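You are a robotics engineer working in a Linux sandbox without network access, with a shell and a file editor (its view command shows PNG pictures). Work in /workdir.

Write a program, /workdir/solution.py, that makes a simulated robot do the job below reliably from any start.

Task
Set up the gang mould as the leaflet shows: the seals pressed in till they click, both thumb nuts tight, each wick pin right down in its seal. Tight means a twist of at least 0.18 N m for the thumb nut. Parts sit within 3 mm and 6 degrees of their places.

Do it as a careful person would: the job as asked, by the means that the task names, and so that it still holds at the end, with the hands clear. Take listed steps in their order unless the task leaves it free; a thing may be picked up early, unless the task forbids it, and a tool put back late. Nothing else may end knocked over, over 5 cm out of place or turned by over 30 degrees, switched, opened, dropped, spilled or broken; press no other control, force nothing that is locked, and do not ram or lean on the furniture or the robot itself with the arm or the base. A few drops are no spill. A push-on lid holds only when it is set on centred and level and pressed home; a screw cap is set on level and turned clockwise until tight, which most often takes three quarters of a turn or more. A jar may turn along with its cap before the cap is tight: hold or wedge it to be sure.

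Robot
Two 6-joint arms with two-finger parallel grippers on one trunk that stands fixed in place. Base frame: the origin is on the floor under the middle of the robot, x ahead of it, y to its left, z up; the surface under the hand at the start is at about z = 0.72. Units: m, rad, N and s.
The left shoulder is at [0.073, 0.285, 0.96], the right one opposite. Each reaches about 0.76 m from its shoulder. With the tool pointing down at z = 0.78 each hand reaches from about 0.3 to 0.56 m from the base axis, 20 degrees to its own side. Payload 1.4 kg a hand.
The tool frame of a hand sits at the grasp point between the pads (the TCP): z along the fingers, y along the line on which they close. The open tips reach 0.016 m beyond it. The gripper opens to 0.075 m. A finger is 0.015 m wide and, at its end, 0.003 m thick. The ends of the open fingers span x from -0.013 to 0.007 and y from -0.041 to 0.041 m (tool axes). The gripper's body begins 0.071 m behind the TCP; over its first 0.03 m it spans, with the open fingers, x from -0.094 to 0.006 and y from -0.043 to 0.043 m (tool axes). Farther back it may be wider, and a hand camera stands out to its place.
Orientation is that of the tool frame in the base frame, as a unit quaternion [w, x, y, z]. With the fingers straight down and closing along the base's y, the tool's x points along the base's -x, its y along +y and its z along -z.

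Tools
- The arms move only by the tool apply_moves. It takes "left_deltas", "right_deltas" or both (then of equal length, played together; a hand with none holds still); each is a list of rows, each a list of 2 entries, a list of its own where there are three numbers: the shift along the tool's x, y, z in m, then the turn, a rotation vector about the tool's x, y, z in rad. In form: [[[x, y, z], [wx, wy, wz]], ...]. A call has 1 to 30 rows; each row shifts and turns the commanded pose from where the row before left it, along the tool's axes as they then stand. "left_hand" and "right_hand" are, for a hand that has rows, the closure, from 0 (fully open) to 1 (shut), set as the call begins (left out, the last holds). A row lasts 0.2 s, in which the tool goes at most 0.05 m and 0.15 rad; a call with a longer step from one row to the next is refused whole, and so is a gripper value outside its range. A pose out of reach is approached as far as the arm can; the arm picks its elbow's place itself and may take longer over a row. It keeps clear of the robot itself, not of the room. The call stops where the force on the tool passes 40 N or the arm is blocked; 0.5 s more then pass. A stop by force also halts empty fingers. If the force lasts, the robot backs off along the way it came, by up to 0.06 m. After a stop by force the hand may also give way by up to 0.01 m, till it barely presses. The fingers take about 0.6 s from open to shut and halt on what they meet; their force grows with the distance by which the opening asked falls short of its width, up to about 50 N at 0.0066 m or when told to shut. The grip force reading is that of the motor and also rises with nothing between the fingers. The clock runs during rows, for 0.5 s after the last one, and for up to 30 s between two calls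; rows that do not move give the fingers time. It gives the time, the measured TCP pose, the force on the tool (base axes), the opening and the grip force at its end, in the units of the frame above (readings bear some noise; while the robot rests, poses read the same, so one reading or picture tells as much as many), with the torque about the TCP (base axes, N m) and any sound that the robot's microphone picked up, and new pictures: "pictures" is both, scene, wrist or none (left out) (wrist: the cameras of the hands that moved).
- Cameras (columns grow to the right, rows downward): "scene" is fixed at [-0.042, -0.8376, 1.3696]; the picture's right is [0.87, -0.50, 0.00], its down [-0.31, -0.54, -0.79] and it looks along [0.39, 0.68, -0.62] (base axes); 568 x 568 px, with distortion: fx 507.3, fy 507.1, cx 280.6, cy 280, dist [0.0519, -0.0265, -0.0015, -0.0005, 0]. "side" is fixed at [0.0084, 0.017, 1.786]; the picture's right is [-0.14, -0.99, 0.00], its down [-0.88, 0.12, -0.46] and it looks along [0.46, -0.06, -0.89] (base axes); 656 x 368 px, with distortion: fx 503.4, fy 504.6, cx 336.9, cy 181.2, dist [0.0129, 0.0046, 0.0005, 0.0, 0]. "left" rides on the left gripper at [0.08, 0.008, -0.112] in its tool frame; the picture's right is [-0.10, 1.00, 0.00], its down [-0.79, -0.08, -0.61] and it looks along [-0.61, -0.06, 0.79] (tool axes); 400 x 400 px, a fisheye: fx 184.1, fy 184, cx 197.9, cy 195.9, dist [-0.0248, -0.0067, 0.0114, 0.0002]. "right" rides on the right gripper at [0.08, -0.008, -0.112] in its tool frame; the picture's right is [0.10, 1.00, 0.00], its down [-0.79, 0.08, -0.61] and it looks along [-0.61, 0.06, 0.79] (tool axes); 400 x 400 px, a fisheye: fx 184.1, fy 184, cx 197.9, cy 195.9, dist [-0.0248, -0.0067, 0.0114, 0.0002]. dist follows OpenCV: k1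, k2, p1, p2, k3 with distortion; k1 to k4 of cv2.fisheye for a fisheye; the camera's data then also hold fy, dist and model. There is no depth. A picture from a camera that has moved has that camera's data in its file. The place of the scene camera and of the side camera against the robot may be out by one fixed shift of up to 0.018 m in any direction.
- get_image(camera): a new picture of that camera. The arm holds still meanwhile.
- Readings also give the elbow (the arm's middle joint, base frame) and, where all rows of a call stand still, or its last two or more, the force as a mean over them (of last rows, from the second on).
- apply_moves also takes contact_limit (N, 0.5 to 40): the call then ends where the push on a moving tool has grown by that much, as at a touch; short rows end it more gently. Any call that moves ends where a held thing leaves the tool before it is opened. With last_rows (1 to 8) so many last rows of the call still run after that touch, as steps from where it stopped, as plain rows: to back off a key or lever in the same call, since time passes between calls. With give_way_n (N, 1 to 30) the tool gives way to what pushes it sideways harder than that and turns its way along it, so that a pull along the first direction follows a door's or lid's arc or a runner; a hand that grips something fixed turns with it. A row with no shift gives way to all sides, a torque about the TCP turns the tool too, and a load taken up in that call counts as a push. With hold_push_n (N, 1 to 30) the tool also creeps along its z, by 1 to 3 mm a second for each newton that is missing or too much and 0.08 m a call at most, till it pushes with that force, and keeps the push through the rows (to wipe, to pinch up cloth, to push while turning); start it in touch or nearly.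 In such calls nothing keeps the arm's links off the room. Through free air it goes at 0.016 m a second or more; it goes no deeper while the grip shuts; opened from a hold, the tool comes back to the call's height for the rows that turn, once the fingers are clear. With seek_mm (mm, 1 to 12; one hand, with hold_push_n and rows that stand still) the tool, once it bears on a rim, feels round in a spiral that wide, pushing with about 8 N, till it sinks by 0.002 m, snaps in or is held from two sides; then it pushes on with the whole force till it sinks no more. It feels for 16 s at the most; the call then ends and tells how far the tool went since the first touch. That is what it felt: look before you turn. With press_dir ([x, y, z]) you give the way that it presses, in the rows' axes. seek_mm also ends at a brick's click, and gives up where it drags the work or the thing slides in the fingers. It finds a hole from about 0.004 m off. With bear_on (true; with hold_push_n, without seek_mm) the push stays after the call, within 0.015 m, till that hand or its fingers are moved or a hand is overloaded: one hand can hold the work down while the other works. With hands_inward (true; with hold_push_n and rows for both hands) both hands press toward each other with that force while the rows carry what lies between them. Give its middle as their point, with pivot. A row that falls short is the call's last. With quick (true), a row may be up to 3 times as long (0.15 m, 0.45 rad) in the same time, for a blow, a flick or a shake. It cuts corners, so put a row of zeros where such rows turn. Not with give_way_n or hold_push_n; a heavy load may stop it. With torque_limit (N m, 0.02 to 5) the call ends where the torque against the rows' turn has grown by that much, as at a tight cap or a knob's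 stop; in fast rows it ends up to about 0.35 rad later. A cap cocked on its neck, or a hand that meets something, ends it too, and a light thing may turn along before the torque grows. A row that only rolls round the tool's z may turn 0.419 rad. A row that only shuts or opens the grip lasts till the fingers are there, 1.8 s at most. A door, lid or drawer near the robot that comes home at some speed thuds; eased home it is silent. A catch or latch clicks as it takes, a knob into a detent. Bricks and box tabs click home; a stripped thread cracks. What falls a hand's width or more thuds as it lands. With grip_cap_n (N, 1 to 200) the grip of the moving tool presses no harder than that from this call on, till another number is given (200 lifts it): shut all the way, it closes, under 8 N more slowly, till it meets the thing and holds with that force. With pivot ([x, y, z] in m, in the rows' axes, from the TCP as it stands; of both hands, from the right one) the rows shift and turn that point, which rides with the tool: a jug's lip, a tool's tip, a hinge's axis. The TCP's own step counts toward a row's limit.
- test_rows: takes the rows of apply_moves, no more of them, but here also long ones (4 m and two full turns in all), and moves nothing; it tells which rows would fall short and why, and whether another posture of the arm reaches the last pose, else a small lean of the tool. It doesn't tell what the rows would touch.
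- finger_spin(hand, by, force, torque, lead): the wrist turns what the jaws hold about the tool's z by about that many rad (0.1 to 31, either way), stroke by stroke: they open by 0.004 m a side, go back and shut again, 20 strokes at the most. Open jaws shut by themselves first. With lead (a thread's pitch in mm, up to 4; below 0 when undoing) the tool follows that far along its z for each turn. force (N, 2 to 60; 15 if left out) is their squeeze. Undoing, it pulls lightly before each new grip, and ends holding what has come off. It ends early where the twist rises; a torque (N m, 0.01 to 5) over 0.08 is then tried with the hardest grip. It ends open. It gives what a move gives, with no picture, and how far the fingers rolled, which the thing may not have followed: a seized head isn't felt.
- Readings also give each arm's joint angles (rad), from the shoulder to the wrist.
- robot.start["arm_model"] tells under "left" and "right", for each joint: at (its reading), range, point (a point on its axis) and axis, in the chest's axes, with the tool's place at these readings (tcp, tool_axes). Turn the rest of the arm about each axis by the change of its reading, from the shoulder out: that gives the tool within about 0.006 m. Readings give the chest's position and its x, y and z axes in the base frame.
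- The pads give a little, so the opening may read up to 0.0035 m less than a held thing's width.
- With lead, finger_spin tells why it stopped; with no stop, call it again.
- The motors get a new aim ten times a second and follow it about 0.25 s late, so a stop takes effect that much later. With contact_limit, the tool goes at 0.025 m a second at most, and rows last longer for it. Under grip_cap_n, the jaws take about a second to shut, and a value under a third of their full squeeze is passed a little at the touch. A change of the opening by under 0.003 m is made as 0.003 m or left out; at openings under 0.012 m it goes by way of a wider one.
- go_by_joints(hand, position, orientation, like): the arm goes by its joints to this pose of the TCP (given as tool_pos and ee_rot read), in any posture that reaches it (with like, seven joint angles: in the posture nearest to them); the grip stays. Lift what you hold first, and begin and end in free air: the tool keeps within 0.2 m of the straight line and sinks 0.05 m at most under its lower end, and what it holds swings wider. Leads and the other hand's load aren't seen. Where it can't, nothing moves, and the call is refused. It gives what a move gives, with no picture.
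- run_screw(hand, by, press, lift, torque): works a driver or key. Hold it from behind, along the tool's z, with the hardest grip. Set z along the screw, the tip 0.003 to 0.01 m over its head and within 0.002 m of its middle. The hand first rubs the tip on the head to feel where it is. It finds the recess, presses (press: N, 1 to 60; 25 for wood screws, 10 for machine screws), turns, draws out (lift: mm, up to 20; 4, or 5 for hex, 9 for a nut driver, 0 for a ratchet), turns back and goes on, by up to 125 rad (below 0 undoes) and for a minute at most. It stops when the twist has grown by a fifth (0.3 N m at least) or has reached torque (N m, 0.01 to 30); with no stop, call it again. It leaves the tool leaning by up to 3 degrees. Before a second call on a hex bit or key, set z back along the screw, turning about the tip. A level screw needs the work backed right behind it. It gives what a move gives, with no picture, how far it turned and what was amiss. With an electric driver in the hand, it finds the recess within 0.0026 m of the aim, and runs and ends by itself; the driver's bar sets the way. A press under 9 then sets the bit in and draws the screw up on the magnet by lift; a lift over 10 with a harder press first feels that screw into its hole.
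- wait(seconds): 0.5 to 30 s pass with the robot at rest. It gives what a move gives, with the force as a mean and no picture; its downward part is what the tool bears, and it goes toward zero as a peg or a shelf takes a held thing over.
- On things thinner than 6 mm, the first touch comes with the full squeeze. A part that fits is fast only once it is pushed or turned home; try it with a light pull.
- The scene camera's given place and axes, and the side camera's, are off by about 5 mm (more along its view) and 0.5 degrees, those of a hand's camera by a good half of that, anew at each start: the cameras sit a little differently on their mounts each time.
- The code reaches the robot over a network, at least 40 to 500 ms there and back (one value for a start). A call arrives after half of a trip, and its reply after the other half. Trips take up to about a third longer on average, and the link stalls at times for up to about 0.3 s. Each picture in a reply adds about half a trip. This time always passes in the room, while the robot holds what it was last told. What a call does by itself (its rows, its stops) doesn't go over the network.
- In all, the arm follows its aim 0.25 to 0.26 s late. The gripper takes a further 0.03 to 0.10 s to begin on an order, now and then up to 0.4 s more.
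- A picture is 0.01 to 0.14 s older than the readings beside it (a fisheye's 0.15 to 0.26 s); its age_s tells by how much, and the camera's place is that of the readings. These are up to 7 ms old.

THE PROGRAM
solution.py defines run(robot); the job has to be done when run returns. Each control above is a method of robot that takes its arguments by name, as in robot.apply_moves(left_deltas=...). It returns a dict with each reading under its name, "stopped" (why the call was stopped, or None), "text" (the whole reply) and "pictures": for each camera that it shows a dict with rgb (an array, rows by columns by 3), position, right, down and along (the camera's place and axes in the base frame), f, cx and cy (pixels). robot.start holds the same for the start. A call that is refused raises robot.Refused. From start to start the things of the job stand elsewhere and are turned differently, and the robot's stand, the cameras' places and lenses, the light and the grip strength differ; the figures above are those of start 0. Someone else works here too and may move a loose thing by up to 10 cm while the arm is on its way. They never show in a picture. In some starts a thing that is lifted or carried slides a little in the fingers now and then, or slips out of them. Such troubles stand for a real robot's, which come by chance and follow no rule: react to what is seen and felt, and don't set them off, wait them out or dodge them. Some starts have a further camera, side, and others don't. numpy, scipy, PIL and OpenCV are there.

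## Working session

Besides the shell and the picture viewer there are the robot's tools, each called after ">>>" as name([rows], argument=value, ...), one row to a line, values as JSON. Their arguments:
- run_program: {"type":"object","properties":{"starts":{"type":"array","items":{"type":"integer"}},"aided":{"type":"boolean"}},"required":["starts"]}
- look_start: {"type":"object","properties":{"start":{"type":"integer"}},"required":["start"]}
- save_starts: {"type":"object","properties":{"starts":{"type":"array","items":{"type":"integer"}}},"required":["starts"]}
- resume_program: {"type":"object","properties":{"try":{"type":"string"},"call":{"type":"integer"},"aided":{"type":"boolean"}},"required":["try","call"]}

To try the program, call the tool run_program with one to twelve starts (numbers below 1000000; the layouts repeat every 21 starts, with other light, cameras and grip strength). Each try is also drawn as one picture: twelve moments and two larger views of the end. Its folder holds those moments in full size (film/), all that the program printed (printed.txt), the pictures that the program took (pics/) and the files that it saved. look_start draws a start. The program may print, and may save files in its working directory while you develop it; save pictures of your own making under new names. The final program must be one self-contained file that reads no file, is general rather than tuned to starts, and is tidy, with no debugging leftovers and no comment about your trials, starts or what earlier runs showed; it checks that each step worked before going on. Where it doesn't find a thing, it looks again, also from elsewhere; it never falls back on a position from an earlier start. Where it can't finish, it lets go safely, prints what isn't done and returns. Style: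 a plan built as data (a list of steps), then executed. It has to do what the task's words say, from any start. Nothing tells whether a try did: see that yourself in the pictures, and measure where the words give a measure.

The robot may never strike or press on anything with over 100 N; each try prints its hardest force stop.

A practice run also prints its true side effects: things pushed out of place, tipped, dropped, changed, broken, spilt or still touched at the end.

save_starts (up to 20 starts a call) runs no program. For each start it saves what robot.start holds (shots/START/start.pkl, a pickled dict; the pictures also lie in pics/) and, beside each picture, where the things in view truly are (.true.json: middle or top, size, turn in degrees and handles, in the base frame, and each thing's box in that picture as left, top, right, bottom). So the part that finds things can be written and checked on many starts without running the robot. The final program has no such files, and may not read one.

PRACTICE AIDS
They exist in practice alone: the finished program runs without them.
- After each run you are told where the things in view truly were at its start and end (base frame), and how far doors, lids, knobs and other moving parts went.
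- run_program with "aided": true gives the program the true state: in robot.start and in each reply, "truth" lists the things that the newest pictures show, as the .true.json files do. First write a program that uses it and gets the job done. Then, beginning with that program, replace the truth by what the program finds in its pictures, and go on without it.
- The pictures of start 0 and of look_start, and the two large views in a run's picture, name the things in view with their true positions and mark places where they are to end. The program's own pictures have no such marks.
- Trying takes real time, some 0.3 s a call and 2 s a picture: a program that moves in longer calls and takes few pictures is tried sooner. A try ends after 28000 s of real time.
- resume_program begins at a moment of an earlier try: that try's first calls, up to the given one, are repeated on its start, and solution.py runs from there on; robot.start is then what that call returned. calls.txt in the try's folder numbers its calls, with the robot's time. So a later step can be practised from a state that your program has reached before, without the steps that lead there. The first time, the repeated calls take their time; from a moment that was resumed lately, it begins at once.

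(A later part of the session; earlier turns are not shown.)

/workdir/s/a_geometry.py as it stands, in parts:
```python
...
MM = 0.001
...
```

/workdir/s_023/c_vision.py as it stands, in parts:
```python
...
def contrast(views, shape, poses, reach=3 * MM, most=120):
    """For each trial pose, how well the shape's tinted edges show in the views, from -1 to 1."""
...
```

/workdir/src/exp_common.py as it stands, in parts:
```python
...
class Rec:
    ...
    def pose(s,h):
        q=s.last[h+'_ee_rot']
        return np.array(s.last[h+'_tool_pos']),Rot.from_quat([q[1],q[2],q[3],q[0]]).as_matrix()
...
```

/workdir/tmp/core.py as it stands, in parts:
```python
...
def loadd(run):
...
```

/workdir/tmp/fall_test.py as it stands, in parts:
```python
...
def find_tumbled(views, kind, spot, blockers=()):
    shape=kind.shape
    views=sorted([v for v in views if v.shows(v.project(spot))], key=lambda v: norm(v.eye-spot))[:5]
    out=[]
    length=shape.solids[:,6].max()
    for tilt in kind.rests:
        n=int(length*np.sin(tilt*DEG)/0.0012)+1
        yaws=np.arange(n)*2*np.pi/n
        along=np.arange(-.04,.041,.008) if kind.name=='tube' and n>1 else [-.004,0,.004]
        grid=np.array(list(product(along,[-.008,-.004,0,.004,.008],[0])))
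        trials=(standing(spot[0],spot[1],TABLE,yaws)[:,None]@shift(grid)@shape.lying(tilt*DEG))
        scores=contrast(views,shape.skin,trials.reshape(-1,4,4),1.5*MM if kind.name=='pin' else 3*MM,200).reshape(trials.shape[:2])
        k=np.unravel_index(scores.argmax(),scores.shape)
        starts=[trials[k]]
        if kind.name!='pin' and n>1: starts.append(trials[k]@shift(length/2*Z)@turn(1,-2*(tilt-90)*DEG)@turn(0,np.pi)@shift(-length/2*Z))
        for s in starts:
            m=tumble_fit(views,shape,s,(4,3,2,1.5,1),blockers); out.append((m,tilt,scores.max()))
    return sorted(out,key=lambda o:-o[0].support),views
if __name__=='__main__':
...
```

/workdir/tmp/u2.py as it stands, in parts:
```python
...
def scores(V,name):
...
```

View /workdir/tmp/a.png

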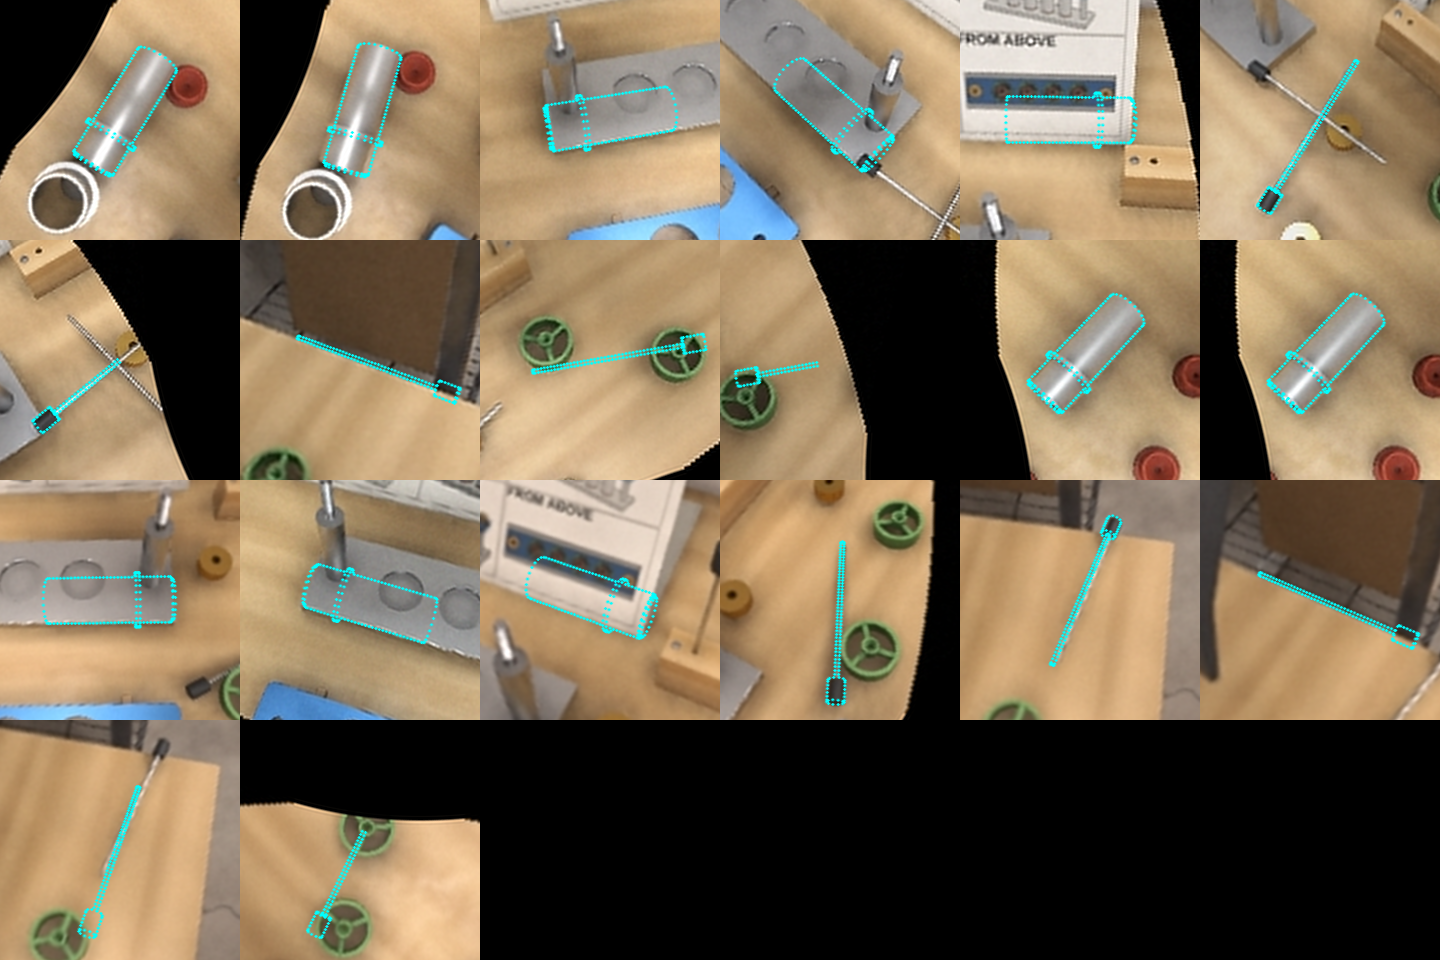

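```bash
cd /workdir; python - <<'EOF'
s=open('tmp/fall_test.py').read()
s=s.replace("out.append((m,tilt,scores.max()))","out.append((m,tilt,contrast(views,shape,m.pose[None],1.5*MM)[0]))")
s=s.replace("key=lambda o:-o[0].support)","key=lambda o:-o[0].support-o[2])")
open('tmp/fall_test.py','w').write(s)
EOF
python tmp/fall_test.py 025_start9:tube,pin 025_start3:tube,pin 025_start2:tube,pin 025_start26:tube,pin | cut -c1-110
```

```text
025_start9 tube [436.0, 240.0] 0.71 [87>88 c0.22 s0.36] [87>91 c0.23 s0.34] [0>4 c0.11 s0.21] [180>178 c0.10 s
025_start9 tube [376.0, 220.0] 0.62 [87>91 c0.27 s0.27] [87>87 c0.22 s0.30] [0>4 c0.08 s0.22] [180>175 c0.04 s
025_start9 tube [442.0, 100.0] 0.47 [87>86 c0.30 s0.38] [87>88 c0.30 s0.31] [0>3 c0.20 s0.24] [180>178 c0.17 s
025_start9 tube [452.0, -182.0] 0.42 [87>88 c0.30 s0.34] [87>87 c0.28 s0.29] [180>177 c0.15 s0.20] [0>0 c0.13 
025_start9 tube [612.0, -226.0] 0.41 [87>94 c0.46 s0.54] [87>86 c0.44 s0.54] [180>176 c0.15 s0.22] [0>5 c0.13 
025_start9 pin [378.0, -290.0] 0.70 [100>103 c0.45 s0.53] [88>100 c0.44 s0.53] [75>78 c0.19 s0.26] 0.5s
025_start9 pin [450.0, -200.0] 0.53 [100>100 c0.46 s0.47] [88>90 c0.43 s0.48] [75>77 c0.45 s0.44] 0.5s
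025_start9 pin [344.0, -610.0] 0.46 [88>88 c0.06 s0.40] [100>89 c0.06 s0.40] [75>78 c0.02 s0.27] 0.5s
025_start9 pin [408.0, -494.0] 0.41 [100>99 c0.09 s0.15] [88>90 c0.08 s0.12] [75>75 c0.02 s0.15] 0.6s
025_start9 pin [508.0, -404.0] 0.38 [88>90 c0.10 s0.18] [100>99 c0.11 s0.16] [75>74 c0.03 s0.13] 0.5s
025_start3 tube [442.0, 382.0] 0.72 [87>88 c0.33 s0.39] [87>90 c0.33 s0.36] [0>4 c0.13 s0.23] [180>178 c0.12 s
025_start3 tube [380.0, 384.0] 0.65 [87>88 c0.34 s0.43] [87>90 c0.34 s0.37] [180>178 c0.18 s0.28] [0>4 c0.17 s
025_start3 tube [440.0, -130.0] 0.49 [87>88 c0.30 s0.35] [87>88 c0.29 s0.32] [180>174 c0.20 s0.21] [0>3 c0.15 
025_start3 tube [440.0, 148.0] 0.45 [87>87 c0.33 s0.37] [87>85 c0.30 s0.31] [180>177 c0.15 s0.22] [0>2 c0.13 s
025_start3 tube [580.0, -158.0] 0.44 [87>89 c0.37 s0.56] [87>89 c0.36 s0.51] [180>175 c0.10 s0.21] [0>4 c0.06 
025_start3 pin [370.0, -162.0] 0.63 [88>88 c0.38 s0.58] [100>94 c0.40 s0.53] [75>75 c0.29 s0.37] 0.5s
025_start3 pin [276.0, -560.0] 0.48 [88>90 c0.17 s0.49] [100>96 c0.22 s0.41] [75>76 c0.11 s0.29] 0.6s
025_start3 pin [318.0, -558.0] 0.47 [88>88 c0.07 s0.39] [100>97 c0.08 s0.25] [75>76 c0.03 s0.14] 0.5s
025_start3 pin [316.0, -384.0] 0.37 [88>85 c0.15 s0.30] [75>77 c0.11 s0.34] [100>98 c0.15 s0.28] 0.5s
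025_start3 pin [414.0, -338.0] 0.30 [100>97 c0.11 s0.15] [88>89 c0.09 s0.16] [75>75 c0.03 s0.12] 0.5s
025_start2 tube [492.0, 378.0] 0.63 [87>87 c0.26 s0.45] [87>91 c0.24 s0.36] [0>4 c0.14 s0.24] [180>178 c0.11 s
025_start2 tube [498.0, 438.0] 0.63 [87>87 c0.25 s0.40] [87>90 c0.23 s0.33] [180>179 c0.08 s0.19] [0>0 c0.08 s
025_start2 tube [494.0, -116.0] 0.48 [87>88 c0.24 s0.33] [87>87 c0.20 s0.27] [0>7 c0.17 s0.22] [180>177 c0.16 
025_start2 tube [504.0, 154.0] 0.43 [87>92 c0.24 s0.34] [87>86 c0.23 s0.31] [180>179 c0.14 s0.19] [0>0 c0.11 s
025_start2 tube [726.0, 400.0] 0.35 [87>83 c0.08 s0.24] [87>86 c0.08 s0.18] [180>177 c0.04 s0.16] [0>2 c0.04 s
025_start2 pin [592.0, -432.0] 0.66 [88>88 c0.23 s0.43] [100>97 c0.23 s0.41] [75>76 c0.08 s0.30] 0.5s
025_start2 pin [572.0, -230.0] 0.58 [100>91 c0.32 s0.47] [88>88 c0.32 s0.44] [75>72 c0.15 s0.27] 0.5s
025_start2 pin [350.0, -548.0] 0.41 [100>88 c0.08 s0.38] [88>87 c0.08 s0.38] [75>74 c0.03 s0.25] 0.5s
025_start2 pin [514.0, -418.0] 0.34 [88>86 c0.07 s0.13] [100>97 c0.07 s0.12] [75>75 c0.04 s0.12] 0.6s
025_start2 pin [708.0, -558.0] 0.30 [100>88 c0.07 s0.34] [88>87 c0.06 s0.34] [75>74 c0.07 s0.18] 0.6s
025_start26 tube [560.0, -204.0] 0.47 [87>86 c0.39 s0.47] [87>89 c0.38 s0.48] [180>176 c0.17 s0.23] [0>4 c0.15
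025_start26 tube [398.0, -128.0] 0.44 [87>89 c0.35 s0.38] [87>82 c0.32 s0.28] [0>3 c0.17 s0.24] [180>177 c0.17
025_start26 tube [386.0, 154.0] 0.41 [87>89 c0.37 s0.35] [87>85 c0.32 s0.28] [180>178 c0.19 s0.19] [0>4 c0.10 
025_start26 tube [170.0, -184.0] 0.38 [87>85 c0.32 s0.35] [87>86 c0.30 s0.27] [0>12 c0.20 s0.25] [180>169 c0.1
025_start26 tube [162.0, 174.0] 0.38 [87>86 c0.34 s0.34] [87>85 c0.33 s0.30] [0>11 c0.22 s0.20] [180>169 c0.18
025_start26 pin [356.0, -172.0] 0.66 [88>88 c0.38 s0.52] [100>97 c0.40 s0.48] [75>74 c0.26 s0.38] 0.6s
025_start26 pin [294.0, -560.0] 0.56 [88>89 c0.08 s0.26] [100>93 c0.08 s0.25] [75>71 c0.04 s0.23] 0.6s
025_start26 pin [388.0, -428.0] 0.39 [88>88 c0.08 s0.15] [100>100 c0.09 s0.14] [75>72 c0.01 s0.09] 0.6s
025_start26 pin [564.0, -304.0] 0.39 [100>98 c0.08 s0.29] [88>91 c0.10 s0.25] [75>76 c0.10 s0.16] 0.6s
025_start26 pin [532.0, -364.0] 0.38 [100>102 c0.24 s0.27] [88>96 c0.23 s0.27] [75>83 c0.22 s0.27] 0.6s
```

```bash
cd /workdir; grep -n "TROUBLE" runs/023_start116/notes.txt runs/023_start124/notes.txt | head -8; python - <<'EOF'
exec(open('/workdir/tmp/core.py').read())
for r in ('023_start116','023_start124','023_start107'):
    print(r,sorted(loadd('runs/'+r))[-110:])
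EOF
```

```text
runs/023_start116/notes.txt:276:TROUBLE 349 screw thumb nut 2 tight the right arm stopped: stopped in row 5 (right hand): the held thing left the tool; the commanded pose is now the measured one
runs/023_start116/notes.txt:279:TROUBLE 356 screw thumb nut 2 tight the nut is not at its place
runs/023_start116/notes.txt:305:TROUBLE 396 screw thumb nut 2 tight the nut is not where it was
runs/023_start116/notes.txt:332:TROUBLE 436 screw thumb nut 2 tight the nut is not where it was
runs/023_start116/notes.txt:360:TROUBLE 478 screw thumb nut 2 tight the nut is not where it was
runs/023_start116/notes.txt:386:TROUBLE 518 screw thumb nut 2 tight the nut is not where it was
runs/023_start124/notes.txt:229:TROUBLE 275 screw thumb nut 1 tight the right arm stopped: stopped in row 6 (right hand): the held thing left the tool; the commanded pose is now the measured one
runs/023_start124/notes.txt:232:TROUBLE 281 screw thumb nut 1 tight the nut is not at its place
023_start116 [195, 204, 206, 208, 216, 219, 228, 231, 233, 238, 240, 243, 257, 259, 261, 266, 269, 280, 282, 284, 339, 341, 343, 348, 356, 362, 364, 366, 368, 370, 372, 374, 376, 379, 381, 383, 385, 387, 389, 391, 393, 396, 402, 404, 406, 408, 410, 412, 414, 416, 419, 421, 423, 425, 427, 429, 431, 433, 436, 442, 444, 446, 448, 450, 452, 454, 456, 459, 461, 463, 465, 467, 469, 471, 473, 476, 478, 484, 486, 488, 490, 492, 494, 496, 498, 501, 503, 505, 507, 509, 511, 513, 515, 518, 524, 526, 528, 530, 532, 534, 536, 538, 541, 543, 545, 547, 549, 551, 553, 555]
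023_start124 [177, 180, 189, 192, 194, 199, 202, 211, 213, 215, 223, 226, 236, 239, 241, 245, 247, 250, 264, 266, 268, 274, 281, 288, 290, 292, 294, 296, 298, 300, 302, 305, 307, 309, 311, 313, 315, 317, 319, 321, 323, 327, 330, 341, 343, 345, 394, 396, 398, 404, 407, 419, 430, 433, 435, 540, 542, 544, 550, 552, 554, 560, 566, 568, 570, 572, 574, 576, 578, 580, 583, 585, 587, 589, 591, 593, 595, 597, 604, 606, 608, 610, 612, 614, 616, 618, 621, 623, 625, 627, 629, 631, 633, 635, 642, 644, 646, 648, 650, 652, 654, 656, 659, 661, 663, 665, 667, 669, 671, 673]
023_start107 [129, 131, 140, 143, 152, 154, 156, 165, 169, 178, 181, 183, 189, 192, 201, 203, 205, 211, 214, 226, 228, 230, 237, 240, 249, 251, 253, 261, 268, 274, 276, 278, 280, 282, 284, 286, 288, 291, 293, 295, 297, 299, 301, 303, 305, 307, 314, 316, 318, 320, 322, 324, 326, 328, 331, 333, 335, 337, 339, 341, 343, 345, 352, 354, 356, 358, 360, 362, 364, 366, 369, 371, 373, 375, 377, 379, 381, 383, 390, 392, 394, 396, 398, 400, 402, 404, 407, 409, 411, 413, 415, 417, 419, 421, 428, 430, 432, 434, 436, 438, 440, 442, 445, 447, 449, 451, 453, 455, 457, 459]
```

```bash
cd /workdir; python tmp/fall_test.py 023_start116:nut:391 023_start116:nut:473 023_start124:nut:321 023_start107:tube:307 025_start26:cap,nut,seal 025_start9:cap,seal | awk '$5>0.3' | cut -c1-125
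```

```text
023_start116 nut [354.0, -168.0] 0.53 [0>2 c0.37 s0.55] [49>46 c0.45 s0.47] [90>88 c0.47 s0.41] [180>174 c0.43 s0.41] 0.2s
023_start116 nut [354.0, -170.0] 0.54 [0>0 c0.26 s0.54] [49>49 c0.31 s0.41] [49>47 c0.26 s0.38] [90>88 c0.27 s0.38] 0.2s
023_start124 nut [424.0, -362.0] 0.60 [49>46 c0.70 s0.69] [0>2 c0.61 s0.77] [49>46 c0.54 s0.50] [180>171 c0.53 s0.45] 0.2s
023_start124 nut [378.0, -300.0] 0.37 [180>173 c0.32 s0.55] [0>1 c0.17 s0.50] [90>92 c0.28 s0.33] [90>90 c0.16 s0.33] 0.2s
023_start107 tube [692.0, 364.0] 0.59 [87>85 c0.29 s0.54] [87>94 c0.30 s0.45] [180>177 c0.07 s0.20] [0>4 c0.06 s0.17] 0.8s
023_start107 tube [504.0, 148.0] 0.55 [87>85 c0.26 s0.34] [87>90 c0.23 s0.32] [180>173 c0.17 s0.21] [0>7 c0.15 s0.20] 0.7s
023_start107 tube [742.0, 380.0] 0.55 [87>85 c0.30 s0.53] [87>95 c0.30 s0.45] [0>3 c0.08 s0.17] [180>176 c0.10 s0.15] 0.7s
023_start107 tube [496.0, 74.0] 0.48 [87>88 c0.24 s0.33] [87>89 c0.16 s0.18] [0>3 c0.07 s0.17] [180>178 c0.07 s0.14] 0.7s
023_start107 tube [494.0, -116.0] 0.47 [87>91 c0.26 s0.34] [87>88 c0.22 s0.29] [180>174 c0.17 s0.25] [0>4 c0.18 s0.20] 0.7s
025_start26 seal [258.0, 218.0] 0.92 [0>6 c0.91 s0.74] [180>176 c0.84 s0.75] [113>115 c0.75 s0.53] [90>84 c0.66 s0.43] 0.2s
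025_start26 seal [394.0, 304.0] 0.92 [180>178 c0.89 s0.83] [0>4 c0.90 s0.67] [113>117 c0.59 s0.41] [113>114 c0.58 s0.39] 0.2s
025_start26 seal [454.0, 222.0] 0.82 [180>177 c0.89 s0.84] [0>6 c0.89 s0.75] [113>114 c0.61 s0.52] [113>114 c0.52 s0.41] 0.2s
025_start26 seal [260.0, 378.0] 0.80 [0>7 c0.60 s0.61] [180>174 c0.54 s0.59] [113>114 c0.46 s0.43] [90>94 c0.41 s0.44] 0.2s
025_start26 nut [396.0, -224.0] 0.54 [90>91 c0.42 s0.33] [49>49 c0.35 s0.36] [180>176 c0.29 s0.38] [0>0 c0.27 s0.34] 0.2s
025_start26 nut [360.0, -336.0] 0.46 [0>1 c0.53 s0.71] [180>177 c0.66 s0.52] [49>46 c0.56 s0.55] [90>89 c0.54 s0.52] 0.2s
025_start26 cap [396.0, -412.0] 0.75 [0>5 c0.45 s0.75] [170>169 c0.44 s0.73] [170>170 c0.45 s0.71] [180>177 c0.44 s0.69] 0.2s
025_start26 cap [256.0, -408.0] 0.70 [180>178 c0.38 s0.79] [0>1 c0.38 s0.78] [170>174 c0.38 s0.75] [170>171 c0.38 s0.73] 0.2s
025_start26 cap [202.0, -2.0] 0.61 [180>177 c0.51 s0.86] [170>174 c0.52 s0.85] [0>2 c0.51 s0.86] [170>173 c0.51 s0.79] 0.2s
025_start26 cap [570.0, -290.0] 0.39 [90>87 c0.31 s0.48] [90>94 c0.30 s0.40] [170>168 c0.20 s0.29] [180>177 c0.18 s0.26] 0.2s
025_start9 seal [410.0, 314.0] 0.93 [180>176 c0.85 s0.81] [0>6 c0.87 s0.65] [113>113 c0.59 s0.38] [90>88 c0.58 s0.35] 0.2s
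025_start9 seal [262.0, 82.0] 0.92 [180>178 c0.92 s0.93] [0>7 c0.91 s0.73] [113>120 c0.68 s0.48] [113>111 c0.62 s0.46] 0.2s
025_start9 seal [286.0, 330.0] 0.90 [180>177 c0.79 s0.76] [0>3 c0.83 s0.65] [113>110 c0.71 s0.64] [90>93 c0.67 s0.50] 0.2s
025_start9 seal [452.0, 206.0] 0.89 [180>179 c0.77 s0.75] [0>4 c0.77 s0.65] [113>118 c0.65 s0.43] [113>115 c0.47 s0.37] 0.2s
025_start9 cap [488.0, -392.0] 0.78 [0>2 c0.49 s0.83] [180>177 c0.49 s0.81] [170>169 c0.48 s0.76] [170>173 c0.47 s0.76] 0.2s
025_start9 cap [642.0, -348.0] 0.77 [180>178 c0.38 s0.83] [170>176 c0.38 s0.81] [0>1 c0.38 s0.77] [170>170 c0.38 s0.77] 0.2s
025_start9 cap [412.0, -474.0] 0.76 [170>170 c0.41 s0.82] [0>3 c0.41 s0.82] [180>175 c0.41 s0.80] [170>167 c0.40 s0.73] 0.2s
025_start9 cap [262.0, -78.0] 0.63 [0>0 c0.59 s0.90] [180>179 c0.59 s0.88] [170>171 c0.58 s0.82] [170>170 c0.59 s0.80] 0.2s
```

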